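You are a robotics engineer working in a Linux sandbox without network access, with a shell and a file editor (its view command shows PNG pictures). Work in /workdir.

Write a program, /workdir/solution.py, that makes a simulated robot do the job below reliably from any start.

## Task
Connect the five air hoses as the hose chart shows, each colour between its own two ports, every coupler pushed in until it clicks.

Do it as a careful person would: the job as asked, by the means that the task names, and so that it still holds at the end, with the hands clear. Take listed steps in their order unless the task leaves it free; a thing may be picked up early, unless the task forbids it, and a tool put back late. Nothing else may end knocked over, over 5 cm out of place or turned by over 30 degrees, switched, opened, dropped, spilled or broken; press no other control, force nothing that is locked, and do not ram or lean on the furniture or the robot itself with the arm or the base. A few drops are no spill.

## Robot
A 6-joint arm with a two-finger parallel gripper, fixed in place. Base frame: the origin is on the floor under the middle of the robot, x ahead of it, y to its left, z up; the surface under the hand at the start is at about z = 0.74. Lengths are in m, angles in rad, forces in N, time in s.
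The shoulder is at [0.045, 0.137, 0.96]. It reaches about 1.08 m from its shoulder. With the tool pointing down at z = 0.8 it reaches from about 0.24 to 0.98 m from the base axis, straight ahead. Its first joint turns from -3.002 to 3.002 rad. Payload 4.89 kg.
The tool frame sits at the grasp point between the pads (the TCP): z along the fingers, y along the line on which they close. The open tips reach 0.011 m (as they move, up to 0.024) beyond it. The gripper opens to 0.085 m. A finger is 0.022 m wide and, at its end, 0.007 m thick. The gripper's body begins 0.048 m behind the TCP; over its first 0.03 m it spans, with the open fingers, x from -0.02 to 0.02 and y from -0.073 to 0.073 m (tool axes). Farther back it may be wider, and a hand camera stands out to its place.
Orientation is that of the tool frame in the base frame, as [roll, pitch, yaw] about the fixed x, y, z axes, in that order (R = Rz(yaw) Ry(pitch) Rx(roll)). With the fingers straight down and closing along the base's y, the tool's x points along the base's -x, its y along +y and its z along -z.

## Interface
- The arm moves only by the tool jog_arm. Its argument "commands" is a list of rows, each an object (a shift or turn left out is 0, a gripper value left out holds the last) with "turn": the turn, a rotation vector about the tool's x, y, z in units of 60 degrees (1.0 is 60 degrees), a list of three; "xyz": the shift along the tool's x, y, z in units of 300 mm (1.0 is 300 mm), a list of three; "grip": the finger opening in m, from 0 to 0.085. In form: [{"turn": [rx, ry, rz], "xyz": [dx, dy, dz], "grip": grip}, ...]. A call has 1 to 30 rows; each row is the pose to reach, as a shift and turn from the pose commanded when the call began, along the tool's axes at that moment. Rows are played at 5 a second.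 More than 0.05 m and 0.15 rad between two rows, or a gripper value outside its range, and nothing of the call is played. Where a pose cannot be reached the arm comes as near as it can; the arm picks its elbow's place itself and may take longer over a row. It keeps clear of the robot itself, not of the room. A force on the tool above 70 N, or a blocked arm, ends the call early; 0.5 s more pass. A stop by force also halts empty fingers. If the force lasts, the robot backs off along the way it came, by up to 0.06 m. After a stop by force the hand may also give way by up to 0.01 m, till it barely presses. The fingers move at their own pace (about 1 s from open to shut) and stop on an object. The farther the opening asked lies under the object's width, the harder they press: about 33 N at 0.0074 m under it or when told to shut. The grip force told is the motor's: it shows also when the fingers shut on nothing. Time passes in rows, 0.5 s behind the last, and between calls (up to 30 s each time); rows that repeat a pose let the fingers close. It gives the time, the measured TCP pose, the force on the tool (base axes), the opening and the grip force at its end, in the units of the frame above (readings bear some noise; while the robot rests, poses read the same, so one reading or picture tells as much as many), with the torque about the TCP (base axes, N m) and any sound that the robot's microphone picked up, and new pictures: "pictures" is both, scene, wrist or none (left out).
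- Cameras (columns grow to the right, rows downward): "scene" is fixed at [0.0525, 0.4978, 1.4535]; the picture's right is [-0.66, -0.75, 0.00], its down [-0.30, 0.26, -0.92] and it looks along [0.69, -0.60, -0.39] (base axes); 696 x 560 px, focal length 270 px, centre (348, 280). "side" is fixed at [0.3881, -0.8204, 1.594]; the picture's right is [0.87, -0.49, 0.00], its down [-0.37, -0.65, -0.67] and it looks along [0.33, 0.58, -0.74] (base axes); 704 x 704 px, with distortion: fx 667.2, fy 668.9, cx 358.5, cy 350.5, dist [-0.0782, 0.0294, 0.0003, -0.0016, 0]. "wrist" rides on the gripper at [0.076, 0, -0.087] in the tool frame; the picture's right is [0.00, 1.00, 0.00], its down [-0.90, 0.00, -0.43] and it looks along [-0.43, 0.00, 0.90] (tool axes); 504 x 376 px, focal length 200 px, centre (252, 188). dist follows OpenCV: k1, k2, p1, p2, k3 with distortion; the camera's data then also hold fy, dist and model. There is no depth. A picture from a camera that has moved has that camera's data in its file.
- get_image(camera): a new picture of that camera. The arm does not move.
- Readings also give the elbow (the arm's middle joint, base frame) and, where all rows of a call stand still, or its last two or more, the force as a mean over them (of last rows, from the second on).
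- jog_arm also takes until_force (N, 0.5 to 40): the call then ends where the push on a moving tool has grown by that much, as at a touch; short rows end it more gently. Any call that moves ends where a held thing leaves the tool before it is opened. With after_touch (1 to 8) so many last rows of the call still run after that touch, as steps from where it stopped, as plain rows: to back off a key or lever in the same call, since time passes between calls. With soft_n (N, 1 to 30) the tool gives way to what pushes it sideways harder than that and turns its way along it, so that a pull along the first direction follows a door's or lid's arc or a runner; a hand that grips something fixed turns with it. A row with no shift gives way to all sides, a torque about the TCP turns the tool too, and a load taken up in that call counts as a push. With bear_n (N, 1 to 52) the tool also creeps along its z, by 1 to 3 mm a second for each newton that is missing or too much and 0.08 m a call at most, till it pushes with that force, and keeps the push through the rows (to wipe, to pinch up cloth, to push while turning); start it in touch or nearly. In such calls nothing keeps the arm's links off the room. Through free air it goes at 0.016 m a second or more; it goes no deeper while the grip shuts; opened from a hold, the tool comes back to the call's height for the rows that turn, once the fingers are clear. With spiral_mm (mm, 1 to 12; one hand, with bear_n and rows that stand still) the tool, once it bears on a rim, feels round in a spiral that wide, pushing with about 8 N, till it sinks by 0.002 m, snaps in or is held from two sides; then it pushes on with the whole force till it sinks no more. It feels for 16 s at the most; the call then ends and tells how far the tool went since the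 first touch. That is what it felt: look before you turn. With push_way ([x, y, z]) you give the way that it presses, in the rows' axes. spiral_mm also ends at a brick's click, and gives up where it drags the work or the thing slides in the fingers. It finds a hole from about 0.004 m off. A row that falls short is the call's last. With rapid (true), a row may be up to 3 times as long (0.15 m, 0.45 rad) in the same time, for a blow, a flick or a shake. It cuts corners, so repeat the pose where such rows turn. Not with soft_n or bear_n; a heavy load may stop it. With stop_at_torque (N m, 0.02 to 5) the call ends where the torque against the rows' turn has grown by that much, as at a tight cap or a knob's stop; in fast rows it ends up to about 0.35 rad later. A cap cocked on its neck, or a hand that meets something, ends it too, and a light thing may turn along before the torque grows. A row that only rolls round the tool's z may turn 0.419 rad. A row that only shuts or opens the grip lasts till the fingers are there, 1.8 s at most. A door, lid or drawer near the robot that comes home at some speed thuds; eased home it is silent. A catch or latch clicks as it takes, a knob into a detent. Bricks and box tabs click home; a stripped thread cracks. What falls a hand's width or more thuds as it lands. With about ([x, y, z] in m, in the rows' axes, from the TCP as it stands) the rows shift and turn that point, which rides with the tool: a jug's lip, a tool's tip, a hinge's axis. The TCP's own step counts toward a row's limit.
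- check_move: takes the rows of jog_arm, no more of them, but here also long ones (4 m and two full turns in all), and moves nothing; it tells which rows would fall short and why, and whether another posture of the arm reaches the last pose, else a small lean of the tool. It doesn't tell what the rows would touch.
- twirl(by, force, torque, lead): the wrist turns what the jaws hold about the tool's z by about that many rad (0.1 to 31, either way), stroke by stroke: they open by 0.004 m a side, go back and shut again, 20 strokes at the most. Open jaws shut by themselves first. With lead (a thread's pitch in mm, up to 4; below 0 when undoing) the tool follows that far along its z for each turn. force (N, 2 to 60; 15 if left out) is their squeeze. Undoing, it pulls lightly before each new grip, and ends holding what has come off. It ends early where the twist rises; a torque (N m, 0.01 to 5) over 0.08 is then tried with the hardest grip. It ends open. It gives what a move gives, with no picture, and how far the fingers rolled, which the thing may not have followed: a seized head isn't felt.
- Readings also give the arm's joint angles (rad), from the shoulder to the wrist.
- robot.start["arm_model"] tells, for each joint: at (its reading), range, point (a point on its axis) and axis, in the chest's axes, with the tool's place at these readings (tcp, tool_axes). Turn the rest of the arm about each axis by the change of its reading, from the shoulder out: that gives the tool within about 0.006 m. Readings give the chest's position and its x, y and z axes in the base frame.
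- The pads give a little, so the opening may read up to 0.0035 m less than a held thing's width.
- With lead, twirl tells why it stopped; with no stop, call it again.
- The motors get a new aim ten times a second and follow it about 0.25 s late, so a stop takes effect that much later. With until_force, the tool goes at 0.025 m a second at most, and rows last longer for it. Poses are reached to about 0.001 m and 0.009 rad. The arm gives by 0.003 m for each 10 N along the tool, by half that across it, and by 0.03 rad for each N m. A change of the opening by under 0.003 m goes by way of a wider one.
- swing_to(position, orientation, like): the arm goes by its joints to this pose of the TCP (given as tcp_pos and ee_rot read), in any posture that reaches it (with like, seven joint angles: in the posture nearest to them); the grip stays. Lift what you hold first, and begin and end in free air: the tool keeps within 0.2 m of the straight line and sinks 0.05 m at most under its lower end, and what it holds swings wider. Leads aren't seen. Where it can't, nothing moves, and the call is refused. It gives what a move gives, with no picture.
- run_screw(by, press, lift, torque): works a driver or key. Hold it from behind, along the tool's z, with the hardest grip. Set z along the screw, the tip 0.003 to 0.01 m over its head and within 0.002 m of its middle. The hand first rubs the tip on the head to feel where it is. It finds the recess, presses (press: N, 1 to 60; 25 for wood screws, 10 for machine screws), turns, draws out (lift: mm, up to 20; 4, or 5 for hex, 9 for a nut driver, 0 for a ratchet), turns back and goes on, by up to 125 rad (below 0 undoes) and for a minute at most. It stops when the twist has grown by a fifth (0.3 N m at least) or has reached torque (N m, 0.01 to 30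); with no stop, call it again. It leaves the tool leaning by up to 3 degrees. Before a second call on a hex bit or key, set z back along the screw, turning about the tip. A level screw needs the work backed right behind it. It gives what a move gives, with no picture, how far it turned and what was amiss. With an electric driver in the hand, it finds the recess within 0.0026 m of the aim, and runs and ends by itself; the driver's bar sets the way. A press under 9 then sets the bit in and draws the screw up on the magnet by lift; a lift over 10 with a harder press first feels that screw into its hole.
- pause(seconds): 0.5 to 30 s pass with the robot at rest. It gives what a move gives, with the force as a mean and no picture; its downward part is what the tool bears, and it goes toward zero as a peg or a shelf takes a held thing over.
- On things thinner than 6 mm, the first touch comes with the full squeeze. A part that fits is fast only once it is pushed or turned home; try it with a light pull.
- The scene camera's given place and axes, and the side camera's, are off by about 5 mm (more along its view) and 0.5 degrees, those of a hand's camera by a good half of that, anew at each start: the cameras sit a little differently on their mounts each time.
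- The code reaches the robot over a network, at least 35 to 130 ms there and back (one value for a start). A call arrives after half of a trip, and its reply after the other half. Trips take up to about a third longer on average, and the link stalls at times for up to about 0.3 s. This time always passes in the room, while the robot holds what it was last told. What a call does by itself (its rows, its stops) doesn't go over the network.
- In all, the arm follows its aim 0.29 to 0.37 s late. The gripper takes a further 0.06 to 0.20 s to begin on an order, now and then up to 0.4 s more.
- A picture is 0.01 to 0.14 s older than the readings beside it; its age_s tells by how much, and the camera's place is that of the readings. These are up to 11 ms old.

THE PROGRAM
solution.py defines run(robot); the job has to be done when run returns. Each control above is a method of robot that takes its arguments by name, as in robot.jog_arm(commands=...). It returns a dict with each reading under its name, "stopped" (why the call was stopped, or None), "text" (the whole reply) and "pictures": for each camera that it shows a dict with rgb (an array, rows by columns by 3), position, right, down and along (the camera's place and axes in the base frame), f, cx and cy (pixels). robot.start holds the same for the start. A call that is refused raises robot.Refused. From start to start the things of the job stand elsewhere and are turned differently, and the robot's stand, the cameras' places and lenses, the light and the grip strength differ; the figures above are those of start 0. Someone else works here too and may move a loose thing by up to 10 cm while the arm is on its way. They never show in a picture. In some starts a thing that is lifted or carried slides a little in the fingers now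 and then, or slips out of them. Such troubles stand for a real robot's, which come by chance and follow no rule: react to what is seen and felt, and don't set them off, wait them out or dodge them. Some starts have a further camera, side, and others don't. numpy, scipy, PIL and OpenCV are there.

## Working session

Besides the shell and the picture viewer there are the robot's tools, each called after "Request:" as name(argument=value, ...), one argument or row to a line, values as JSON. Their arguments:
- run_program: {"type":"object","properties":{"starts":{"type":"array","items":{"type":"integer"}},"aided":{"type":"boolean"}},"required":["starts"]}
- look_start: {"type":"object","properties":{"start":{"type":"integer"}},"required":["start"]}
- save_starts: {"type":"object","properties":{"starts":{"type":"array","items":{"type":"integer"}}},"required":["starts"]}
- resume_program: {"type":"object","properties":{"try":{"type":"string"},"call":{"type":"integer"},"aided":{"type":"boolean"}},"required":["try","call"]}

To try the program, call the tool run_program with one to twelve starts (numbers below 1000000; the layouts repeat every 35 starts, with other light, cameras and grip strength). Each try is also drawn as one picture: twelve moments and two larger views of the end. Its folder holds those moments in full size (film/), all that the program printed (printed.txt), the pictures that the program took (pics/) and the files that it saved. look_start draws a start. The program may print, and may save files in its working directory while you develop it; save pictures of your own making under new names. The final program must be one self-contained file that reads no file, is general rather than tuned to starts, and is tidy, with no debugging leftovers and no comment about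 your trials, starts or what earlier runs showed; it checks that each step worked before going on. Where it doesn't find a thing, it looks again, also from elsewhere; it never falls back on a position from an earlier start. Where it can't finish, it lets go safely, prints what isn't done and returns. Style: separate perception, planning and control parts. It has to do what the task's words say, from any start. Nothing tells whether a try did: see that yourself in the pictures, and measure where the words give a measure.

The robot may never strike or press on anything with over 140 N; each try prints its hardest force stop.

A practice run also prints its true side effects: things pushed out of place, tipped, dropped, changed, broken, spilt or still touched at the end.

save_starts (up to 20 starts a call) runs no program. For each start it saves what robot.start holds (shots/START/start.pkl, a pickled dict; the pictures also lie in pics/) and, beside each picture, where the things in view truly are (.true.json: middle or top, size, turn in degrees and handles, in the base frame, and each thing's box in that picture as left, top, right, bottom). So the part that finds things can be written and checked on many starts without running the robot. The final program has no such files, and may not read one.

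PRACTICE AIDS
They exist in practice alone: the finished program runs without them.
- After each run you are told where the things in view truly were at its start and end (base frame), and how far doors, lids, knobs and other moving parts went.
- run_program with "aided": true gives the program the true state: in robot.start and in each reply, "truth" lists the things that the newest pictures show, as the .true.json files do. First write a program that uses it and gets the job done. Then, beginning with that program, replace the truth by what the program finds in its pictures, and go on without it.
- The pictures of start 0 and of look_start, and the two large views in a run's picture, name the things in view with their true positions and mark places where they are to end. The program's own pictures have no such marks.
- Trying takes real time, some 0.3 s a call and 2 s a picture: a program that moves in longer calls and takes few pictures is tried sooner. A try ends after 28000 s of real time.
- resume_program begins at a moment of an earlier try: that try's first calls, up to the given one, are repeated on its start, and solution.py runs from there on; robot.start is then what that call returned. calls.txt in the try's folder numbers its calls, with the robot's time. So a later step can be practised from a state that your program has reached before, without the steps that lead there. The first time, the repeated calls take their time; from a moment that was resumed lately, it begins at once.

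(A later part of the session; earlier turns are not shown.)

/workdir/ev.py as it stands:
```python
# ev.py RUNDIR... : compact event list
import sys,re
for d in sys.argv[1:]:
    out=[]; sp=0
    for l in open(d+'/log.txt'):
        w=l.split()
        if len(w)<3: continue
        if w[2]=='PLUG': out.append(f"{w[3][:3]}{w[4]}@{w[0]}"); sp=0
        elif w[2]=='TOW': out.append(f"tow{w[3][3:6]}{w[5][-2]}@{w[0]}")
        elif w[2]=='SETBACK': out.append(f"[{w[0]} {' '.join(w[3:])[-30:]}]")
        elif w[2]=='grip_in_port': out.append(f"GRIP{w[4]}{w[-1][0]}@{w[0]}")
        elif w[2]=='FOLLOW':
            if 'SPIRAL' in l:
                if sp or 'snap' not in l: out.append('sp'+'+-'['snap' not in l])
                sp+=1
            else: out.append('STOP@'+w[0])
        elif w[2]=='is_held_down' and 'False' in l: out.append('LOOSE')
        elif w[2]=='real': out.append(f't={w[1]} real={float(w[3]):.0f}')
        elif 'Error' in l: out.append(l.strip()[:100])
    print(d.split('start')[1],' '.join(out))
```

Request:
run_program(
  starts=[180,185,190,245,249,257,265,271,272,274,277,279],
)

```text
start 180: the program ran to its end; ended at 1460 s after 885 calls; force stops 0; side effects: none; picture: runs/022_start180/film.png
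truly, at the start (base frame, m): blue hose middle [0.626, -0.177, 0.744]; blue coupler middle [0.597, -0.027, 0.747], turned -169.0 degrees; blue coupler middle [0.654, -0.328, 0.747], turned -169.0 degrees; red hose middle [0.821, -0.089, 0.745]; red coupler middle [0.854, 0.117, 0.747], turned 165.0 degrees; red coupler middle [0.785, -0.294, 0.748], turned -101.0 degrees; yellow hose middle [0.803, -0.155, 0.743]; yellow coupler middle [0.81, 0.138, 0.747], turned 175.0 degrees; yellow coupler middle [0.795, -0.449, 0.747], turned 174.0 degrees; green hose middle [0.6, -0.357, 0.744]; green coupler middle [0.549, -0.181, 0.747], turned -164.0 degrees; green coupler middle [0.649, -0.534, 0.747], turned -164.0 degrees; black hose middle [0.932, -0.187, 0.746]; black coupler middle [0.885, 0.005, 0.747], turned 178.0 degrees; black coupler middle [0.992, -0.374, 0.748], turned -76.0 degrees
truly, at the end (base frame, m): blue hose middle [0.735, -0.142, 0.888]; blue coupler middle [0.726, -0.1, 0.805], turned 0.0 degrees; blue coupler middle [0.727, -0.168, 0.805], turned 137.0 degrees; red hose middle [0.756, -0.106, 0.895]; red coupler middle [0.727, 0.01, 0.805], turned 0.0 degrees; red coupler middle [0.727, -0.204, 0.805], turned 139.0 degrees; yellow hose middle [0.72, -0.086, 0.837]; yellow coupler middle [0.726, -0.277, 0.806], turned 0.0 degrees; yellow coupler middle [0.727, 0.12, 0.805], turned 176.0 degrees; green hose middle [0.744, -0.322, 0.895]; green coupler middle [0.727, -0.24, 0.805], turned 1.0 degrees; green coupler middle [0.727, -0.385, 0.805], turned 145.0 degrees; black hose middle [0.842, -0.107, 0.749]; black coupler middle [0.86, 0.071, 0.748], turned -23.0 degrees; black coupler middle [0.949, -0.229, 0.748], turned -115.0 degrees
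Not done: the black hose is not connected to VALVE 4.
Not done: the black hose is not connected to LIFT B.

start 185: the program ran to its end; ended at 1601 s after 1003 calls; force stops 0; side effects: none; picture: runs/022_start185/film.png
truly, at the start (base frame, m): blue hose middle [0.679, -0.136, 0.744]; blue coupler middle [0.633, 0.01, 0.747], turned -162.0 degrees; blue coupler middle [0.72, -0.284, 0.747], turned -166.0 degrees; red hose middle [0.943, -0.129, 0.747]; red coupler middle [0.89, 0.072, 0.747], turned -168.0 degrees; red coupler middle [1.038, -0.311, 0.748], turned 37.0 degrees; yellow hose middle [0.928, -0.207, 0.743]; yellow coupler middle [0.987, 0.079, 0.747], turned 166.0 degrees; yellow coupler middle [0.887, -0.497, 0.747], turned 174.0 degrees; green hose middle [0.722, -0.361, 0.744]; green coupler middle [0.737, -0.179, 0.747], turned 178.0 degrees; green coupler middle [0.729, -0.543, 0.747], turned -167.0 degrees; black hose middle [0.849, -0.247, 0.744]; black coupler middle [0.873, -0.051, 0.747], turned 163.0 degrees; black coupler middle [0.851, -0.445, 0.747], turned -178.0 degrees
truly, at the end (base frame, m): blue hose middle [0.788, -0.092, 0.887]; blue coupler middle [0.776, -0.05, 0.805], turned 1.0 degrees; blue coupler middle [0.777, -0.119, 0.805], turned 133.0 degrees; red hose middle [0.733, -0.077, 0.811]; red coupler middle [0.777, 0.06, 0.805], turned -1.0 degrees; red coupler middle [0.68, -0.141, 0.752], turned 130.0 degrees; yellow hose middle [0.612, 0.292, 0.705]; yellow coupler middle [0.511, 0.345, 0.498], turned 64.0 degrees; yellow coupler middle [0.836, 0.167, 0.747], turned -119.0 degrees; green hose middle [0.789, -0.25, 0.896]; green coupler middle [0.777, -0.19, 0.805], turned 45.0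 degrees; green coupler middle [0.777, -0.335, 0.805], turned -179.0 degrees; black hose middle [0.847, -0.247, 0.744]; black coupler middle [0.86, -0.049, 0.747], turned 13.0 degrees; black coupler middle [0.851, -0.445, 0.747], turned -179.0 degrees
ABORT

start 190: the program ran to its end; ended at 1196 s after 707 calls; force stops 0; side effects: none; picture: runs/022_start190/film.png
truly, at the start (base frame, m): blue hose middle [0.593, -0.229, 0.744]; blue coupler middle [0.618, -0.078, 0.747], turned 171.0 degrees; blue coupler middle [0.566, -0.381, 0.747], turned 171.0 degrees; red hose middle [0.849, -0.133, 0.745]; red coupler middle [0.867, 0.073, 0.747], turned 160.0 degrees; red coupler middle [0.868, -0.339, 0.747], turned -159.0 degrees; yellow hose middle [0.808, -0.328, 0.743]; yellow coupler middle [0.895, -0.05, 0.747], turned 152.0 degrees; yellow coupler middle [0.747, -0.614, 0.747], turned 164.0 degrees; green hose middle [0.635, -0.415, 0.744]; green coupler middle [0.624, -0.232, 0.747], turned -177.0 degrees; green coupler middle [0.643, -0.598, 0.747], turned -177.0 degrees; black hose middle [0.899, -0.281, 0.746]; black coupler middle [0.945, -0.089, 0.747], turned -12.0 degrees; black coupler middle [0.846, -0.472, 0.747], turned 165.0 degrees
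truly, at the end (base frame, m): blue hose middle [0.734, -0.171, 0.886]; blue coupler middle [0.725, -0.15, 0.805], turned 46.0 degrees; blue coupler middle [0.727, -0.218, 0.805], turned -180.0 degrees; red hose middle [0.754, -0.156, 0.896]; red coupler middle [0.727, -0.04, 0.805], turned -91.0 degrees; red coupler middle [0.727, -0.254, 0.805], turned -132.0 degrees; yellow hose middle [0.706, -0.128, 0.814]; yellow coupler middle [0.727, -0.326, 0.805], turned 1.0 degrees; yellow coupler middle [0.727, 0.07, 0.805], turned -90.0 degrees; green hose middle [0.738, -0.371, 0.897]; green coupler middle [0.727, -0.29, 0.805], turned 1.0 degrees; green coupler middle [0.727, -0.435, 0.805], turned 165.0 degrees; black hose middle [0.842, -0.19, 0.747]; black coupler middle [0.857, -0.014, 0.749], turned -133.0 degrees; black coupler middle [0.849, -0.375, 0.747], turned 17.0 degrees
Not done: the black hose is not connected to VALVE 4.
Not done: the black hose is not connected to LIFT B.

start 245: the program ran to its end; ended at 1042 s after 612 calls; force stops 0; side effects: none; picture: runs/022_start245/film.png
truly, at the start (base frame, m): blue hose middle [0.662, -0.122, 0.744]; blue coupler middle [0.646, 0.031, 0.747], turned -174.0 degrees; blue coupler middle [0.677, -0.275, 0.747], turned -174.0 degrees; red hose middle [0.88, -0.179, 0.743]; red coupler middle [0.919, 0.026, 0.747], turned 165.0 degrees; red coupler middle [0.845, -0.384, 0.747], turned 169.0 degrees; yellow hose middle [0.828, -0.218, 0.743]; yellow coupler middle [0.833, 0.075, 0.747], turned 177.0 degrees; yellow coupler middle [0.82, -0.512, 0.747], turned 177.0 degrees; green hose middle [0.592, -0.261, 0.744]; green coupler middle [0.553, -0.082, 0.747], turned -168.0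 degrees; green coupler middle [0.628, -0.441, 0.747], turned -168.0 degrees; black hose middle [0.887, -0.42, 0.743]; black coupler middle [0.9, -0.222, 0.747], turned 174.0 degrees; black coupler middle [0.872, -0.618, 0.747], turned 175.0 degrees
truly, at the end (base frame, m): blue hose middle [0.737, -0.194, 0.887]; blue coupler middle [0.726, -0.15, 0.805], turned 0.0 degrees; blue coupler middle [0.727, -0.218, 0.805], turned 121.0 degrees; red hose middle [0.754, -0.159, 0.892]; red coupler middle [0.726, -0.04, 0.805], turned 0.0 degrees; red coupler middle [0.727, -0.254, 0.805], turned 137.0 degrees; yellow hose middle [0.705, -0.128, 0.807]; yellow coupler middle [0.727, -0.326, 0.805], turned 1.0 degrees; yellow coupler middle [0.727, 0.07, 0.805], turned -135.0 degrees; green hose middle [0.74, -0.351, 0.896]; green coupler middle [0.727, -0.29, 0.805], turned 39.0 degrees; green coupler middle [0.727, -0.435, 0.805], turned -178.0 degrees; black hose middle [0.746, -0.463, 0.899]; black coupler middle [0.727, -0.362, 0.805], turned 1.0 degrees; black coupler middle [0.727, -0.545, 0.805], turned 137.0 degrees

start 249: the program ran to its end; ended at 1112 s after 662 calls; force stops 0; side effects: none; picture: runs/022_start249/film.png
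truly, at the start (base frame, m): blue hose middle [0.611, -0.224, 0.745]; blue coupler middle [0.66, -0.078, 0.747], turned 155.0 degrees; blue coupler middle [0.557, -0.368, 0.748], turned -112.0 degrees; red hose middle [0.791, -0.178, 0.752]; red coupler middle [0.806, 0.029, 0.747], turned -5.0 degrees; red coupler middle [0.764, -0.383, 0.749], turned 163.0 degrees; yellow hose middle [0.838, -0.168, 0.743]; yellow coupler middle [0.863, 0.122, 0.747], turned -179.0 degrees; yellow coupler middle [0.791, -0.457, 0.747], turned 176.0 degrees; green hose middle [0.573, -0.247, 0.744]; green coupler middle [0.57, -0.064, 0.747], turned 179.0 degrees; green coupler middle [0.575, -0.431, 0.747], turned 177.0 degrees; black hose middle [0.824, -0.239, 0.745]; black coupler middle [0.788, -0.044, 0.747], turned -176.0 degrees; black coupler middle [0.855, -0.435, 0.747], turned -177.0 degrees
truly, at the end (base frame, m): blue hose middle [0.736, -0.14, 0.888]; blue coupler middle [0.726, -0.1, 0.805], turned 0.0 degrees; blue coupler middle [0.727, -0.168, 0.805], turned 172.0 degrees; red hose middle [0.751, -0.105, 0.895]; red coupler middle [0.727, 0.01, 0.805], turned 135.0 degrees; red coupler middle [0.727, -0.204, 0.805], turned 0.0 degrees; yellow hose middle [0.759, -0.071, 0.911]; yellow coupler middle [0.727, -0.276, 0.805], turned 1.0 degrees; yellow coupler middle [0.727, 0.12, 0.805], turned -179.0 degrees; green hose middle [0.744, -0.301, 0.895]; green coupler middle [0.727, -0.24, 0.805], turned 44.0 degrees; green coupler middle [0.727, -0.385, 0.805], turned -178.0 degrees; black hose middle [0.752, -0.392, 0.897]; black coupler middle [0.728, -0.312, 0.806], turned 44.0 degrees; black coupler middle [0.727, -0.495, 0.805], turned -179.0 degrees

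start 257: the program ran to its end; ended at 1139 s after 663 calls; force stops 0; side effects: none; picture: runs/022_start257/film.png
truly, at the start (base frame, m): blue hose middle [0.641, -0.239, 0.744]; blue coupler middle [0.623, -0.086, 0.747], turned -173.0 degrees; blue coupler middle [0.658, -0.391, 0.747], turned -173.0 degrees; red hose middle [0.84, -0.155, 0.745]; red coupler middle [0.861, 0.052, 0.747], turned 117.0 degrees; red coupler middle [0.792, -0.357, 0.748], turned -173.0 degrees; yellow hose middle [0.832, -0.264, 0.743]; yellow coupler middle [0.822, 0.029, 0.747], turned 177.0 degrees; yellow coupler middle [0.84, -0.558, 0.747], turned 178.0 degrees; green hose middle [0.586, -0.353, 0.744]; green coupler middle [0.617, -0.172, 0.747], turned 170.0 degrees; green coupler middle [0.553, -0.534, 0.747], turned 170.0 degrees; black hose middle [0.81, -0.424, 0.743]; black coupler middle [0.783, -0.227, 0.747], turned -178.0 degrees; black coupler middle [0.835, -0.621, 0.747], turned -175.0 degrees
truly, at the end (base frame, m): blue hose middle [0.735, -0.192, 0.888]; blue coupler middle [0.726, -0.15, 0.805], turned 0.0 degrees; blue coupler middle [0.727, -0.218, 0.805], turned 141.0 degrees; red hose middle [0.757, -0.159, 0.889]; red coupler middle [0.727, -0.04, 0.805], turned 0.0 degrees; red coupler middle [0.726, -0.254, 0.805], turned 138.0 degrees; yellow hose middle [0.704, -0.128, 0.808]; yellow coupler middle [0.727, -0.326, 0.805], turned 1.0 degrees; yellow coupler middle [0.727, 0.07, 0.805], turned -136.0 degrees; green hose middle [0.736, -0.352, 0.897]; green coupler middle [0.727, -0.29, 0.805], turned 43.0 degrees; green coupler middle [0.727, -0.435, 0.805], turned -179.0 degrees; black hose middle [0.747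, -0.441, 0.897]; black coupler middle [0.727, -0.362, 0.805], turned 42.0 degrees; black coupler middle [0.727, -0.545, 0.805], turned -179.0 degrees

start 265: the program ran to its end; ended at 1150 s after 620 calls; force stops 0; side effects: none; picture: runs/022_start265/film.png
truly, at the start (base frame, m): blue hose middle [0.507, -0.108, 0.744]; blue coupler middle [0.487, 0.044, 0.747], turned -172.0 degrees; blue coupler middle [0.525, -0.261, 0.747], turned -172.0 degrees; red hose middle [0.767, -0.199, 0.743]; red coupler middle [0.749, 0.009, 0.747], turned -178.0 degrees; red coupler middle [0.783, -0.407, 0.747], turned -178.0 degrees; yellow hose middle [0.71, -0.213, 0.743]; yellow coupler middle [0.736, 0.079, 0.747], turned 173.0 degrees; yellow coupler middle [0.683, -0.506, 0.747], turned 173.0 degrees; green hose middle [0.477, -0.374, 0.744]; green coupler middle [0.454, -0.192, 0.747], turned -173.0 degrees; green coupler middle [0.499, -0.556, 0.747], turned -173.0 degrees; black hose middle [0.734, -0.287, 0.743]; black coupler middle [0.745, -0.089, 0.747], turned 175.0 degrees; black coupler middle [0.721, -0.485, 0.747], turned 175.0 degrees
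truly, at the end (base frame, m): blue hose middle [0.597, -0.135, 0.884]; blue coupler middle [0.576, -0.1, 0.805], turned 0.0 degrees; blue coupler middle [0.577, -0.168, 0.805], turned -158.0 degrees; red hose middle [0.611, -0.102, 0.891]; red coupler middle [0.577, 0.01, 0.805], turned -1.0 degrees; red coupler middle [0.577, -0.204, 0.805], turned 140.0 degrees; yellow hose middle [0.606, -0.061, 0.908]; yellow coupler middle [0.577, -0.276, 0.805], turned 1.0 degrees; yellow coupler middle [0.577, 0.12, 0.805], turned -136.0 degrees; green hose middle [0.602, -0.303, 0.893]; green coupler middle [0.577, -0.24, 0.805], turned 36.0 degrees; green coupler middle [0.577, -0.385, 0.805], turned -179.0 degrees; black hose middle [0.612, -0.398, 0.891]; black coupler middle [0.577, -0.312, 0.805], turned 0.0 degrees; black coupler middle [0.577, -0.495, 0.805], turned -179.0 degrees

start 271: the program ran to its end; ended at 1060 s after 594 calls; force stops 0; side effects: none; picture: runs/022_start271/film.png
truly, at the start (base frame, m): blue hose middle [0.516, -0.175, 0.745]; blue coupler middle [0.484, -0.025, 0.747], turned -171.0 degrees; blue coupler middle [0.547, -0.326, 0.748], turned -79.0 degrees; red hose middle [0.784, -0.086, 0.745]; red coupler middle [0.838, 0.115, 0.748], turned -17.0 degrees; red coupler middle [0.743, -0.289, 0.748], turned 171.0 degrees; yellow hose middle [0.733, -0.269, 0.744]; yellow coupler middle [0.786, 0.019, 0.748], turned -135.0 degrees; yellow coupler middle [0.666, -0.554, 0.747], turned 164.0 degrees; green hose middle [0.531, -0.29, 0.744]; green coupler middle [0.568, -0.11, 0.747], turned 167.0 degrees; green coupler middle [0.492, -0.469, 0.747], turned 167.0 degrees; black hose middle [0.825, -0.259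, 0.743]; black coupler middle [0.846, -0.061, 0.747], turned 172.0 degrees; black coupler middle [0.802, -0.456, 0.747], turned 172.0 degrees
truly, at the end (base frame, m): blue hose middle [0.644, -0.137, 0.885]; blue coupler middle [0.626, -0.1, 0.805], turned 0.0 degrees; blue coupler middle [0.627, -0.168, 0.805], turned 178.0 degrees; red hose middle [0.656, -0.103, 0.893]; red coupler middle [0.627, 0.01, 0.805], turned -1.0 degrees; red coupler middle [0.626, -0.204, 0.805], turned 137.0 degrees; yellow hose middle [0.604, -0.078, 0.807]; yellow coupler middle [0.627, -0.276, 0.805], turned 1.0 degrees; yellow coupler middle [0.627, 0.12, 0.805], turned -137.0 degrees; green hose middle [0.641, -0.301, 0.896]; green coupler middle [0.627, -0.24, 0.805], turned 41.0 degrees; green coupler middle [0.627, -0.385, 0.805], turned -179.0 degrees; black hose middle [0.645, -0.414, 0.898]; black coupler middle [0.627, -0.312, 0.805], turned -1.0 degrees; black coupler middle [0.627, -0.495, 0.805], turned 136.0 degrees

start 272: the program ran to its end; ended at 1118 s after 655 calls; force stops 0; side effects: none; picture: runs/022_start272/film.png
truly, at the start (base frame, m): blue hose middle [0.654, -0.248, 0.744]; blue coupler middle [0.647, -0.095, 0.747], turned -177.0 degrees; blue coupler middle [0.661, -0.402, 0.747], turned -177.0 degrees; red hose middle [0.87, -0.199, 0.745]; red coupler middle [0.888, 0.008, 0.747], turned 172.0 degrees; red coupler middle [0.846, -0.406, 0.752], turned -157.0 degrees; yellow hose middle [0.829, -0.225, 0.743]; yellow coupler middle [0.849, 0.066, 0.747], turned 178.0 degrees; yellow coupler middle [0.799, -0.516, 0.747], turned -174.0 degrees; green hose middle [0.566, -0.348, 0.744]; green coupler middle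 [0.54, -0.166, 0.747], turned -173.0 degrees; green coupler middle [0.59, -0.53, 0.747], turned -173.0 degrees; black hose middle [0.822, -0.314, 0.745]; black coupler middle [0.763, -0.124, 0.747], turned -163.0 degrees; black coupler middle [0.886, -0.501, 0.747], turned -166.0 degrees
truly, at the end (base frame, m): blue hose middle [0.736, -0.193, 0.887]; blue coupler middle [0.726, -0.15, 0.805], turned -2.0 degrees; blue coupler middle [0.727, -0.218, 0.805], turned 147.0 degrees; red hose middle [0.757, -0.157, 0.894]; red coupler middle [0.727, -0.04, 0.805], turned 1.0 degrees; red coupler middle [0.727, -0.254, 0.805], turned 131.0 degrees; yellow hose middle [0.738, -0.119, 0.921]; yellow coupler middle [0.727, -0.326, 0.805], turned 0.0 degrees; yellow coupler middle [0.727, 0.07, 0.805], turned -177.0 degrees; green hose middle [0.739, -0.352, 0.898]; green coupler middle [0.727, -0.29, 0.805], turned 63.0 degrees; green coupler middle [0.727, -0.435, 0.805], turned -179.0 degrees; black hose middle [0.745, -0.44, 0.898]; black coupler middle [0.726, -0.362, 0.805], turned 40.0 degrees; black coupler middle [0.727, -0.545, 0.805], turned 179.0 degrees

start 274: the program ran to its end; ended at 1028 s after 613 calls; force stops 0; side effects: none; picture: runs/022_start274/film.png
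truly, at the start (base frame, m): blue hose middle [0.526, -0.244, 0.744]; blue coupler middle [0.545, -0.092, 0.747], turned 174.0 degrees; blue coupler middle [0.507, -0.396, 0.747], turned 174.0 degrees; red hose middle [0.77, -0.264, 0.746]; red coupler middle [0.801, -0.058, 0.747], turned 169.0 degrees; red coupler middle [0.739, -0.47, 0.747], turned -171.0 degrees; yellow hose middle [0.771, -0.341, 0.743]; yellow coupler middle [0.746, -0.048, 0.747], turned -178.0 degrees; yellow coupler middle [0.795, -0.633, 0.747], turned -174.0 degrees; green hose middle [0.544, -0.387, 0.744]; green coupler middle [0.558, -0.204, 0.747], turned 175.0 degrees; green coupler middle [0.527, -0.57, 0.747], turned 175.0 degrees; black hose middle [0.789, -0.337, 0.747]; black coupler middle [0.719, -0.152, 0.748], turned -25.0 degrees; black coupler middle [0.832, -0.529, 0.747], turned -179.0 degrees
truly, at the end (base frame, m): blue hose middle [0.684, -0.221, 0.886]; blue coupler middle [0.676, -0.2, 0.805], turned 44.0 degrees; blue coupler middle [0.677, -0.268, 0.805], turned 179.0 degrees; red hose middle [0.698, -0.208, 0.898]; red coupler middle [0.677, -0.09, 0.805], turned 45.0 degrees; red coupler middle [0.677, -0.304, 0.805], turned 86.0 degrees; yellow hose middle [0.712, -0.178, 0.908]; yellow coupler middle [0.677, -0.376, 0.805], turned 0.0 degrees; yellow coupler middle [0.677, 0.02, 0.805], turned 133.0 degrees; green hose middle [0.693, -0.401, 0.896]; green coupler middle [0.677, -0.34, 0.805], turned 48.0 degrees; green coupler middle [0.677, -0.485, 0.805], turned 180.0 degrees; black hose middle [0.699, -0.491, 0.896]; black coupler middle [0.677, -0.412, 0.805], turned 46.0 degrees; black coupler middle [0.677, -0.595, 0.805], turned -180.0 degrees

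start 277: the program ran to its end; ended at 1060 s after 596 calls; force stops 0; side effects: none; picture: runs/022_start277/film.png
truly, at the start (base frame, m): blue hose middle [0.563, -0.141, 0.744]; blue coupler middle [0.556, 0.012, 0.747], turned -178.0 degrees; blue coupler middle [0.568, -0.294, 0.747], turned -179.0 degrees; red hose middle [0.862, -0.049, 0.744]; red coupler middle [0.893, 0.157, 0.747], turned 159.0 degrees; red coupler middle [0.828, -0.255, 0.753], turned 151.0 degrees; yellow hose middle [0.826, -0.15, 0.743]; yellow coupler middle [0.8, 0.142, 0.747], turned 180.0 degrees; yellow coupler middle [0.849, -0.443, 0.747], turned 177.0 degrees; green hose middle [0.586, -0.238, 0.744]; green coupler middle [0.617, -0.057, 0.747], turned 170.0 degrees; green coupler middle [0.554, -0.419, 0.747], turned 170.0 degrees; black hose middle [0.81, -0.166, 0.743]; black coupler middle [0.784, 0.031, 0.747], turned -176.0 degrees; black coupler middle [0.82, -0.364, 0.747], turned 173.0 degrees
truly, at the end (base frame, m): blue hose middle [0.735, -0.092, 0.888]; blue coupler middle [0.726, -0.05, 0.805], turned 1.0 degrees; blue coupler middle [0.727, -0.118, 0.806], turned 145.0 degrees; red hose middle [0.757, -0.06, 0.891]; red coupler middle [0.727, 0.06, 0.805], turned -45.0 degrees; red coupler middle [0.727, -0.154, 0.805], turned -176.0 degrees; yellow hose middle [0.764, -0.022, 0.908]; yellow coupler middle [0.727, -0.226, 0.805], turned 0.0 degrees; yellow coupler middle [0.727, 0.17, 0.805], turned 177.0 degrees; green hose middle [0.745, -0.251, 0.895]; green coupler middle [0.727, -0.19, 0.805], turned 46.0 degrees; green coupler middle [0.727, -0.335, 0.805], turned -179.0 degrees; black hose middle [0.751, -0.341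, 0.896]; black coupler middle [0.727, -0.262, 0.805], turned 49.0 degrees; black coupler middle [0.727, -0.445, 0.805], turned 180.0 degrees

start 279: the program ran to its end; ended at 1022 s after 617 calls; force stops 0; side effects: none; picture: runs/022_start279/film.png
truly, at the start (base frame, m): blue hose middle [0.611, -0.086, 0.744]; blue coupler middle [0.564, 0.06, 0.747], turned -164.0 degrees; blue coupler middle [0.668, -0.228, 0.747], turned -155.0 degrees; red hose middle [0.871, -0.053, 0.743]; red coupler middle [0.887, 0.155, 0.747], turned 173.0 degrees; red coupler middle [0.853, -0.261, 0.747], turned 173.0 degrees; yellow hose middle [0.814, -0.188, 0.743]; yellow coupler middle [0.819, 0.105, 0.747], turned 177.0 degrees; yellow coupler middle [0.807, -0.482, 0.747], turned 177.0 degrees; green hose middle [0.64, -0.306, 0.744]; green coupler middle [0.56, -0.142, 0.747], turned -153.0 degrees; green coupler middle [0.695, -0.481, 0.747], turned -170.0 degrees; black hose middle [0.92, -0.208, 0.743]; black coupler middle [0.928, -0.01, 0.747], turned 175.0 degrees; black coupler middle [0.91, -0.406, 0.747], turned 176.0 degrees
truly, at the end (base frame, m): blue hose middle [0.737, -0.043, 0.887]; blue coupler middle [0.726, 0.0, 0.805], turned 1.0 degrees; blue coupler middle [0.727, -0.068, 0.805], turned 102.0 degrees; red hose middle [0.758, -0.012, 0.89]; red coupler middle [0.727, 0.11, 0.805], turned 0.0 degrees; red coupler middle [0.727, -0.104, 0.805], turned 139.0 degrees; yellow hose middle [0.728, 0.001, 0.853]; yellow coupler middle [0.727, -0.176, 0.805], turned 0.0 degrees; yellow coupler middle [0.727, 0.22, 0.805], turned 134.0 degrees; green hose middle [0.747, -0.223, 0.894]; green coupler middle [0.727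, -0.14, 0.805], turned 0.0 degrees; green coupler middle [0.727, -0.285, 0.805], turned 141.0 degrees; black hose middle [0.741, -0.315, 0.9]; black coupler middle [0.727, -0.212, 0.805], turned 0.0 degrees; black coupler middle [0.726, -0.395, 0.806], turned 135.0 degrees
```

```bash
cd /workdir; python ev.py runs/022_start*; for s in 180 190; do echo == $s; grep -E " chart | TOW |SETBACK|Error|FOLLOW \{" runs/022_start$s/log.txt | cut -c1-170 | head -24; done
```

```text
180 towbla7@39 towbla7@72 towbla2@105 STOP@114 towbla2@139 towbla2@172 towbla2@205 [238 hose is caught under the chart] towbla2@260 [293 hose is caught under the chart] [315 hose is caught under the chart] towyel7@337 towred7@370 blu2@430 blu3@474 gre5@543 gre8@580 red1@650 red4@687 yel6@749 [780 there is no way to the coupler] GRIP6T@802 yel6@811 yel0@854 t=1460 real=2443
185 towred2@39 towred2@72 towred2@105 towred2@138 towred2@171 towred2@204 [237 hose is caught under the chart] [259 hose is caught under the chart] [281 hose is caught under the chart] towred2@303 towred2@336 towred2@372 towyel7@414 blu2@483 blu3@521 gre8@586 gre5@631 [676 r is not where it was expected] towred2@695 red1@753 red4@798 sp- sp- sp- sp- [881 the coupler did not click in] red4@925 sp- sp- sp- sp- [998 the coupler did not click in] t=1601 real=2926
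190 towbla7@39 towbla2@71 towbla2@104 towbla2@137 [170 hose is caught under the chart] [192 hose is caught under the chart] [214 hose is caught under the chart] towyel2@236 towred7@270 blu3@330 blu2@369 gre5@431 gre8@470 red1@534 red4@577 yel6@639 yel0@676 t=1196 real=2006
245 towyel7@39 towred7@72 bla7@132 bla9@175 blu2@236 blu3@275 gre8@337 gre5@374 red1@445 red4@482 yel6@546 yel0@583 t=1042 real=1772
249 towyel7@39 bla9@99 bla7@142 blu2@216 blu3@253 sp- towred7@308 gre8@365 gre5@408 red1@478 red4@519 yel6@583 yel0@623 t=1112 real=1918
257 towyel7@39 towred7@72 bla9@132 bla7@176 towred7@218 blu2@275 blu3@314 gre8@375 gre5@417 red1@485 red4@529 yel6@591 yel0@630 t=1139 real=1884
265 towyel7@39 towred7@70 bla9@128 bla7@167 towred7@200 blu2@256 blu3@293 gre8@353 gre5@390 red1@454 red4@493 yel6@554 yel0@591 t=1150 real=1882
271 towyel7@39 towred7@73 bla7@131 bla9@168 blu2@230 blu3@266 gre8@328 gre5@365 red1@429 red4@466 yel6@528 yel0@565 t=1060 real=1790
272 towyel7@39 towred7@72 bla9@132 bla7@176 blu2@245 blu3@289 gre8@349 gre5@395 sp- red1@470 red4@509 sp- yel6@587 yel0@624 t=1118 real=1847
274 towyel7@39 towred7@72 bla9@132 bla7@170 blu3@232 blu2@269 gre8@332 gre5@372 red1@440 red4@477 yel6@539 yel0@578 t=1028 real=1804
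277 towyel7@39 towred7@72 bla9@128 bla7@170 blu2@230 blu3@265 gre8@326 gre5@363 red1@428 red4@467 yel6@529 yel0@565 t=1060 real=1752
279 towyel7@39 towred7@73 bla7@133 bla9@172 blu2@236 blu3@273 gre5@341 gre8@378 red1@442 red4@480 yel6@544 yel0@584 t=1022 real=1714
== 180
39 53 chart [0. 0. 0.] 0 {'black'}
39 53 TOW [T(black 0.94 r0.0075 [493.5 269.9   7.5] z-0.84 to P([491.2 139.6  39.3]))]
72 107 chart [-4.9 -6.2  0. ] 0 {'black'}
72 107 TOW [T(black 0.04 r0.0075 [500.4 193.    7.5] z-0.87 to P([487.2 142.5  35.7]))]
105 158 chart [-5.8 -7.5  0. ] 0 {'black'}
105 158 TOW [T(black 1.47 r0.0025 [424.5 205.3   2.5] z-0.88 to P([421.  170.5  31.9]))]
114 175 FOLLOW {'until_force': 12} wrist_force: [0.3, -0.3, -0.1] | opening: 0.0037 | stopped in row 12: the force on the tool changed by as much as was asked; the comman
139 208 chart [-47.8  31.    0. ] 17 {'black'}
139 208 TOW [T(black 1.54 r0.0025 [410.2 219.2   2.5] z-0.97 to P([440.  179.3  31.8]))]
172 261 chart [-60.9  -5.2   0. ] 17 {'black'}
172 261 TOW [T(black 0.28 r0.0025 [366.5 158.7   2.5] z-1.00 to P([325.6 130.   29.1]))]
205 314 chart [-79.   14.9   0. ] 10 {'black'}
205 314 TOW [T(black 0.33 r0.0025 [322.7 123.5   2.5] z-1.00 to P([276.5 104.3  29.1]))]
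238 366 chart [-91.3  40.9   0. ] 3 {'black'}
238 366 SETBACK a hose is caught under the chart
260 400 chart [-88.4  41.    0. ] 4 {'black'}
260 400 TOW [T(black 1.85 r0.0025 [310.1 106.3   2.5] z-0.97 to P([259.4  85.1  32.3]))]
293 454 chart [-83.7  72.7   0. ] -1 {'black'}
293 454 SETBACK a hose is caught under the chart
315 485 chart [-86.3  72.7   0. ] -2 {'black'}
315 485 SETBACK a hose is caught under the chart
337 514 chart [-86.2  72.8   0. ] -2 {'black'}
337 514 TOW [T(yellow 0.16 r0.0075 [-13.   84.4   7.5] z-1.00 to P([-174.8  -64.3   35.6]))]
370 580 chart [-84.9  72.2   0. ] -2 {'black'}
== 190
39 55 chart [0. 0. 0.] 0 {'black'}
39 55 TOW [T(black -0.44 r0.0075 [165.4 218.7   7.5] z-1.00 to P([170.3 139.3  35.6]))]
71 109 chart [-2.2  5.3  0. ] 0 {'black'}
71 109 TOW [T(black 1.30 r0.0025 [230.  188.4   2.5] z-0.97 to P([230.9 153.7  30.9]))]
104 161 chart [-15.3  31.1   0. ] -1 {'black'}
104 161 TOW [T(black 1.02 r0.0025 [213.1 164.3   2.5] z-1.00 to P([210.7 145.8  31.1]))]
137 217 chart [-25.6  56.3   0. ] -1 {'black'}
137 217 TOW [T(black 1.52 r0.0025 [181.4 157.1   2.5] z-1.00 to P([192.8 139.1  31.1]))]
170 272 chart [-32.8  75.1   0. ] 0 {'black'}
170 272 SETBACK a hose is caught under the chart
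192 304 chart [-33.9  75.3   0. ] -1 {'black'}
192 304 SETBACK a hose is caught under the chart
214 335 chart [-33.4  75.2   0. ] -1 {'black'}
214 335 SETBACK a hose is caught under the chart
236 368 chart [-33.3  75.1   0. ] -1 {'black'}
236 368 TOW [T(yellow 2.49 r0.0025 [365.4  74.9   2.5] z-0.88 to P([-175.4  188.    31.4]))]
270 461 chart [-33.   74.8   0. ] -1 {'black'}
270 461 TOW [T(red 0.16 r0.0075 [ 20.4 157.7   7.5] z-1.00 to P([-148.6  111.3   35.6]))]
303 522 chart [-32.7  75.2   0. ] -1 {'black'}
404 685 chart [-32.7  75.2   0. ] -1 {'black'}
505 852 chart [-32.7  75.2   0. ] -1 {'black'}
610 1030 chart [-32.7  75.2   0. ] -1 {'black'}
```

```bash
cd /workdir; awk '$1>=760 && $1<=885' runs/022_start185/log.txt | cut -c1-260 | head -50
```

```text
761 1226     shift [[0.    0.    0.001]] P([109.8 -20.2  76.1]) F [-0.5  1.2 -0.4] open 0.0148 clicks 5 
763 1228     shift [[0.    0.    0.001]] P([109.9 -20.1  76.2]) F [-2.3 -2.3 -0.8] open 0.0148 clicks 5 
765 1230     shift [[0.    0.    0.001]] P([109.8 -20.   76.2]) F [-1.5 -2.5 -7.2] open 0.0148 clicks 5 
767 1233     shift [[ 0.     0.    -0.008]] P([109.8 -20.1  76.2]) F [ 0.8 -1.6 -1.7] open 0.0148 clicks 5 stopped in row 5: the force on the tool changed by as much a
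769 1235     shift [[-0.0008 -0.0006 -0.0002]] P([109.8 -20.2  76.1]) F [ 0.3 -0.3  1.7] open 0.0148 clicks 5 
771 1237     shift [[-0.0001 -0.0001  0.001 ]] P([109.8 -20.2  76.1]) F [0.3 0.2 0.6] open 0.0148 clicks 5 
772 1238 is_held_down  -> True 
773 1240     set_grip [0.0240] P([109.8 -20.1  76.2]) F [ 0.1 -0.  -0.1] open 0.0235 clicks 5 
787 1256 free_couplers  -> [C(red [ 303.6 -107.2    3.7] [-0.74 -0.62 -0.26] 0.94)] 5s
787 1256 inspect [C(red [424.5 -96.5   3. ] [ 0.82 -0.35 -0.45] 1.00)] -> [[V V V V] C(red [337.7 -75.   11.7] [0.67 0.74 0.06] 0.69)] 7s
787 1256 grasps C(red [337.7 -75.   11.7] [0.67 0.74 0.06] 0.69) [G(1.63 w0.028 z[ 0.54  0.44 -0.72] yz0.14)]
791 1272 match  -> 0.6686 
795 1278     shift [[-0.0015 -0.0016 -0.0158]] P([312.  -98.5  30.4]) F [-0.6  0.7 -0.9] open 0.0276 clicks 5 
796 1280     set_grip [0.0000] P([312.  -98.6  30.4]) F [-0.3 -0.   0.2] open 0.0152 clicks 5 
797 1281     carry [] P([308.6 -94.9  59.8]) F [-0.6  0.   0.2] open 0.0152 clicks 5 
797 1281 route [P([308.6 -94.9  59.8]) P([ 324.  -126.5  113.4])] [P([ 324.  -126.5  113.4])]
798 1286     carry [] P([ 326.3 -127.   113.2]) F [-0.6  0.3 -0.9] open 0.0152 clicks 5 
798 1286 PLUG red 4 C(red [14.2  0.  35.9] [0.   0.82 0.57] 0.64)
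799 1288     carry [] P([323.4 -23.  103.1]) F [-0.3 -3.1 -0.1] open 0.0148 clicks 5 
801 1290 fit_held  -> C(red [ 7.1 -0.7 41.6] [0.03 0.58 0.81] 0.73) 
805 1297 FOLLOW SPIRAL wrist_force: [-1.4, -0.3, 3.6] | mean force: [0.18, 0.29, 9.9] | opening: 0.0148 | the tool went since the first touch: [-0.0003, -0.0007, -0.0067] | stopped in row 3: it sank and bears again, or is held from two sides; the commanded pos
805 1297     feel_in [] P([324.2 -18.3  85.1]) F [-0.3  0.2  9.9] open 0.0148 clicks 5 stopped in row 3: it sank and bears again, or is held from t
807 1299     shift [[-0.0002 -0.0002  0.0017]] P([324.9 -18.5  85.6]) F [-1.4  0.3  1.5] open 0.0148 clicks 5 
809 1301     shift [[-0.0005 -0.0005  0.0008]] P([324.3 -18.4  86.7]) F [ 0.1 -0.1  1.7] open 0.0148 clicks 5 
811 1304     set_grip [0.0170] P([324.3 -18.4  86.7]) F [-0.  -0.   0.3] open 0.0172 clicks 5 
812 1305     set_grip [0.0000] P([324.3 -18.4  86.7]) F [-0.2  0.2  0. ] open 0.0153 clicks 5 
813 1307     shift [[ 0.     0.    -0.015]] P([324.8 -18.4  82.2]) F [-1.3 -0.6 21. ] open 0.0153 clicks 5 
815 1309     shift [[-0.0002  0.0004  0.0089]] P([324.9 -18.5  82.6]) F [-2.4  0.8  5.6] open 0.0153 clicks 5 
817 1311     shift [[0.0002 0.0005 0.0022]] P([324.8 -18.3  83.4]) F [ 1.3 -1.   2.2] open 0.0153 clicks 5 
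819 1313     shift [[-0.0007 -0.0006  0.0007]] P([325.  -19.2  83.5]) F [ 0.6 -0.2  2.3] open 0.0153 clicks 5 
820 1315     shift [[0.    0.    0.014]] P([324.  -19.9  96.8]) F [ 0.3  1.2 -0.4] open 0.0153 clicks 5 
821 1316     carry [] P([324.  -18.1 106.9]) F [ 0.1 -0.3 -0.1] open 0.0153 clicks 5 
823 1317 fit_held  -> C(red [ 0.8 -1.  42.7] [0.02 0.54 0.84] 0.74) 
827 1326 FOLLOW SPIRAL wrist_force: [-1.6, 0.5, 2.4] | mean force: [-2.3, 0.32, 8.22] | opening: 0.0148 | the tool went since the first touch: [-0.0113, -0.0025, -0.0122] | stopped in row 3: it sank and bears again, or is held from two sides; the commanded pos
827 1326     feel_in [] P([326.4 -33.3  72.4]) F [-0.3 -2.3  8.2] open 0.0148 clicks 5 stopped in row 3: it sank and bears again, or is held from t
829 1328     shift [[-0.0011  0.0003  0.0008]] P([326.2 -33.1  72.9]) F [-0.7 -2.5  0.9] open 0.0148 clicks 5 
831 1330     shift [[-0.0011 -0.0003  0.0004]] P([325.6 -34.4  73.3]) F [ 0.3 -0.6  0.8] open 0.0148 clicks 5 
833 1333     set_grip [0.0170] P([325.7 -34.4  72.6]) F [ 0.1 -0.2 -0.1] open 0.0165 clicks 5 
834 1335     set_grip [0.0000] P([325.7 -34.4  72.6]) F [-0.1  0.1 -0.1] open 0.0149 clicks 5 
835 1337     shift [[ 0.     0.    -0.015]] P([325.6 -33.9  71.2]) F [-0.4 -1.1  4. ] open 0.0149 clicks 5 stopped in row 6: the force on the tool changed by as much a
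837 1339     shift [[-0.0005  0.      0.0011]] P([325.9 -34.2  71.4]) F [ 0.4 -0.3  0.1] open 0.0149 clicks 5 
839 1342     shift [[0.    0.    0.014]] P([325.8 -34.2  85.2]) F [-0.6 -0.1 -1.2] open 0.0149 clicks 5 
840 1343     carry [] P([323.2 -24.  106.3]) F [-0.3 -0.4 -0.9] open 0.0149 clicks 5 
842 1344 fit_held  -> C(red [ 1.3 -0.4 41.9] [-0.04  0.55  0.83] 0.77) 
846 1353 FOLLOW SPIRAL wrist_force: [-2.3, -0.4, 2.2] | mean force: [-2.82, 0.17, 8.41] | opening: 0.0149 | the tool went since the first touch: [-0.0106, -0.0011, -0.0117] | stopped in row 3: it sank and bears again, or is held from two sides; the commanded p
846 1353     feel_in [] P([325.3 -32.4  71.3]) F [-0.2 -2.8  8.4] open 0.0149 clicks 5 stopped in row 3: it sank and bears again, or is held from t
848 1355     shift [[-0.0013  0.0001  0.0012]] P([324.7 -32.3  72.3]) F [ 0.9 -3.2  2. ] open 0.0149 clicks 5 
850 1357     shift [[-0.0007 -0.0001  0.0006]] P([324.9 -33.1  72.9]) F [ 1.1 -1.1  0.7] open 0.0149 clicks 5 
852 1359     set_grip [0.0170] P([324.9 -33.2  72.9]) F [ 0.1 -0.3  0. ] open 0.0168 clicks 5 
853 1360     shift [[0.    0.    0.002]] P([325.6 -32.4  74.7]) F [-0.3 -0.2  0.1] open 0.0168 clicks 5 
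```

```bash
cd /workdir; grep -E " chart | TOW |SETBACK|lines|FOLLOW \{" runs/022_start185/log.txt | cut -c1-250 | head -48 | tail -36
```

```text
171 263 chart [-25.1 102.3   0. ] -23 {'red'}
171 263 lines 6 ('blu', 330, [152, -149], [457, -56]) ('red', 460, [-109, 109], [299, 171]) ('yel', 635, [605, 116], [19, 220]) ('gre', 400, [728, -44], [342, -43]) ('bla', 435, [631, 77], [211, 92])
171 263 TOW [T(red 0.65 r0.0025 [129.2 116.1   2.5] z-1.00 to P([ 79.3 118.7  29.1]))]
204 314 chart [-16.1 134.1   0. ] -29 {'red', 'yellow'}
204 314 lines 6 ('blu', 330, [153, -149], [457, -54]) ('red', 455, [-158, 105], [251, 161]) ('yel', 630, [589, 115], [11, 221]) ('gre', 400, [343, -44], [729, -45]) ('bla', 435, [632, 77], [210, 85])
204 314 TOW [T(red 0.63 r0.0025 [ 76.3 121.7   2.5] z-1.00 to P([ 26.7 127.9  29.1]))]
237 364 chart [ -4.8 159.2   0. ] -33 {'red', 'black'}
237 364 lines 6 ('blu', 335, [152, -149], [462, -57]) ('red', 455, [-206, 104], [212, 152]) ('yel', 640, [588, 115], [8, 216]) ('gre', 395, [728, -45], [346, -44]) ('bla', 665, [631, 77], [37, 200])
237 364 SETBACK a hose is caught under the chart
259 397 chart [ -5.8 158.6   0. ] -33 {'red', 'black'}
259 397 lines 6 ('blu', 330, [151, -142], [459, -56]) ('red', 445, [-200, 100], [206, 149]) ('yel', 640, [585, 114], [7, 218]) ('gre', 400, [728, -44], [343, -44]) ('bla', 475, [630, 77], [185, 122])
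259 397 SETBACK a hose is caught under the chart
281 429 chart [ -5.5 158.5   0. ] -33 {'red', 'black'}
281 429 lines 6 ('blu', 330, [152, -145], [460, -57]) ('red', 450, [-205, 106], [213, 146]) ('yel', 635, [585, 114], [10, 216]) ('gre', 400, [730, -44], [344, -43]) ('bla', 670, [632, 78], [39, 197])
281 429 SETBACK a hose is caught under the chart
303 459 chart [ -5.2 158.7   0. ] -33 {'red', 'black'}
303 459 lines 6 ('blu', 335, [154, -149], [464, -55]) ('red', 450, [-206, 104], [213, 147]) ('yel', 640, [585, 114], [7, 218]) ('gre', 395, [729, -46], [347, -44]) ('bla', 665, [631, 77], [37, 197])
303 459 TOW [T(red 0.59 r0.0025 [ 43.7 127.3   2.5] z-1.00 to P([ -5.8 134.   29.1]))]
336 509 chart [  8.9 183.9   0. ] -37 {'red'}
336 509 lines 6 ('blu', 335, [153, -149], [462, -56]) ('red', 445, [-244, 95], [169, 144]) ('yel', 635, [-21, 193], [568, 112]) ('gre', 400, [728, -46], [343, -44]) ('bla', 440, [630, 77], [204, 87])
336 509 TOW [T(red 0.63 r0.0025 [-12.6 135.4   2.5] z-1.00 to P([-62.1 142.4  29.1]))]
372 564 chart [ 12.5 209.4   0. ] -44 {'red'}
372 564 lines 6 ('blu', 330, [153, -149], [458, -56]) ('red', 445, [-289, 101], [125, 128]) ('yel', 635, [-37, 172], [555, 110]) ('gre', 400, [341, -43], [727, -48]) ('bla', 435, [631, 78], [210, 90])
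372 564 TOW [T(red 0.62 r0.0025 [-58.7 140.5   2.5] z-1.00 to P([-107.5  151.4   29.1]))]
414 630 chart [ 12.5 209.4   0. ] -44 set()
414 630 lines 6 ('blu', 335, [151, -144], [462, -56]) ('red', 435, [-335, 99], [65, 114]) ('yel', 635, [-61, 165], [530, 110]) ('gre', 395, [728, -44], [347, -44]) ('bla', 440, [631, 77], [205, 85])
414 630 TOW [T(yellow 0.70 r0.0075 [-48.9 148.3   7.5] z-1.00 to P([-174.3  -64.3   35.6]))]
456 712 chart [ 12.5 209.4   0. ] -44 set()
456 712 lines 6 ('blu', 330, [154, -149], [459, -58]) ('red', 370, [-342, -19], [-30, 93]) ('yel', 630, [-238, -55], [329, 111]) ('gre', 395, [727, -45], [345, -44]) ('bla', 435, [629, 76], [207, 84])
559 875 chart [ 12.5 209.4   0. ] -44 set()
559 875 lines 6 ('red', 370, [-341, -20], [-28, 88]) ('yel', 630, [-234, -52], [333, 111]) ('gre', 395, [342, -43], [724, -45]) ('bla', 435, [632, 78], [210, 86])
664 1043 chart [ 12.5 209.4   0. ] -44 set()
664 1043 lines 6 ('red', 365, [-342, -19], [-32, 88]) ('yel', 630, [-238, -55], [329, 110]) ('bla', 435, [629, 78], [207, 85])
676 1068 SETBACK the coupler is not where it was expected
695 1097 chart [ 12.5 209.4   0. ] -44 set()
695 1097 lines 6 ('red', 445, [-342, -19], [-5, 170]) ('yel', 630, [-237, -54], [328, 113]) ('bla', 435, [630, 78], [209, 86])
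```

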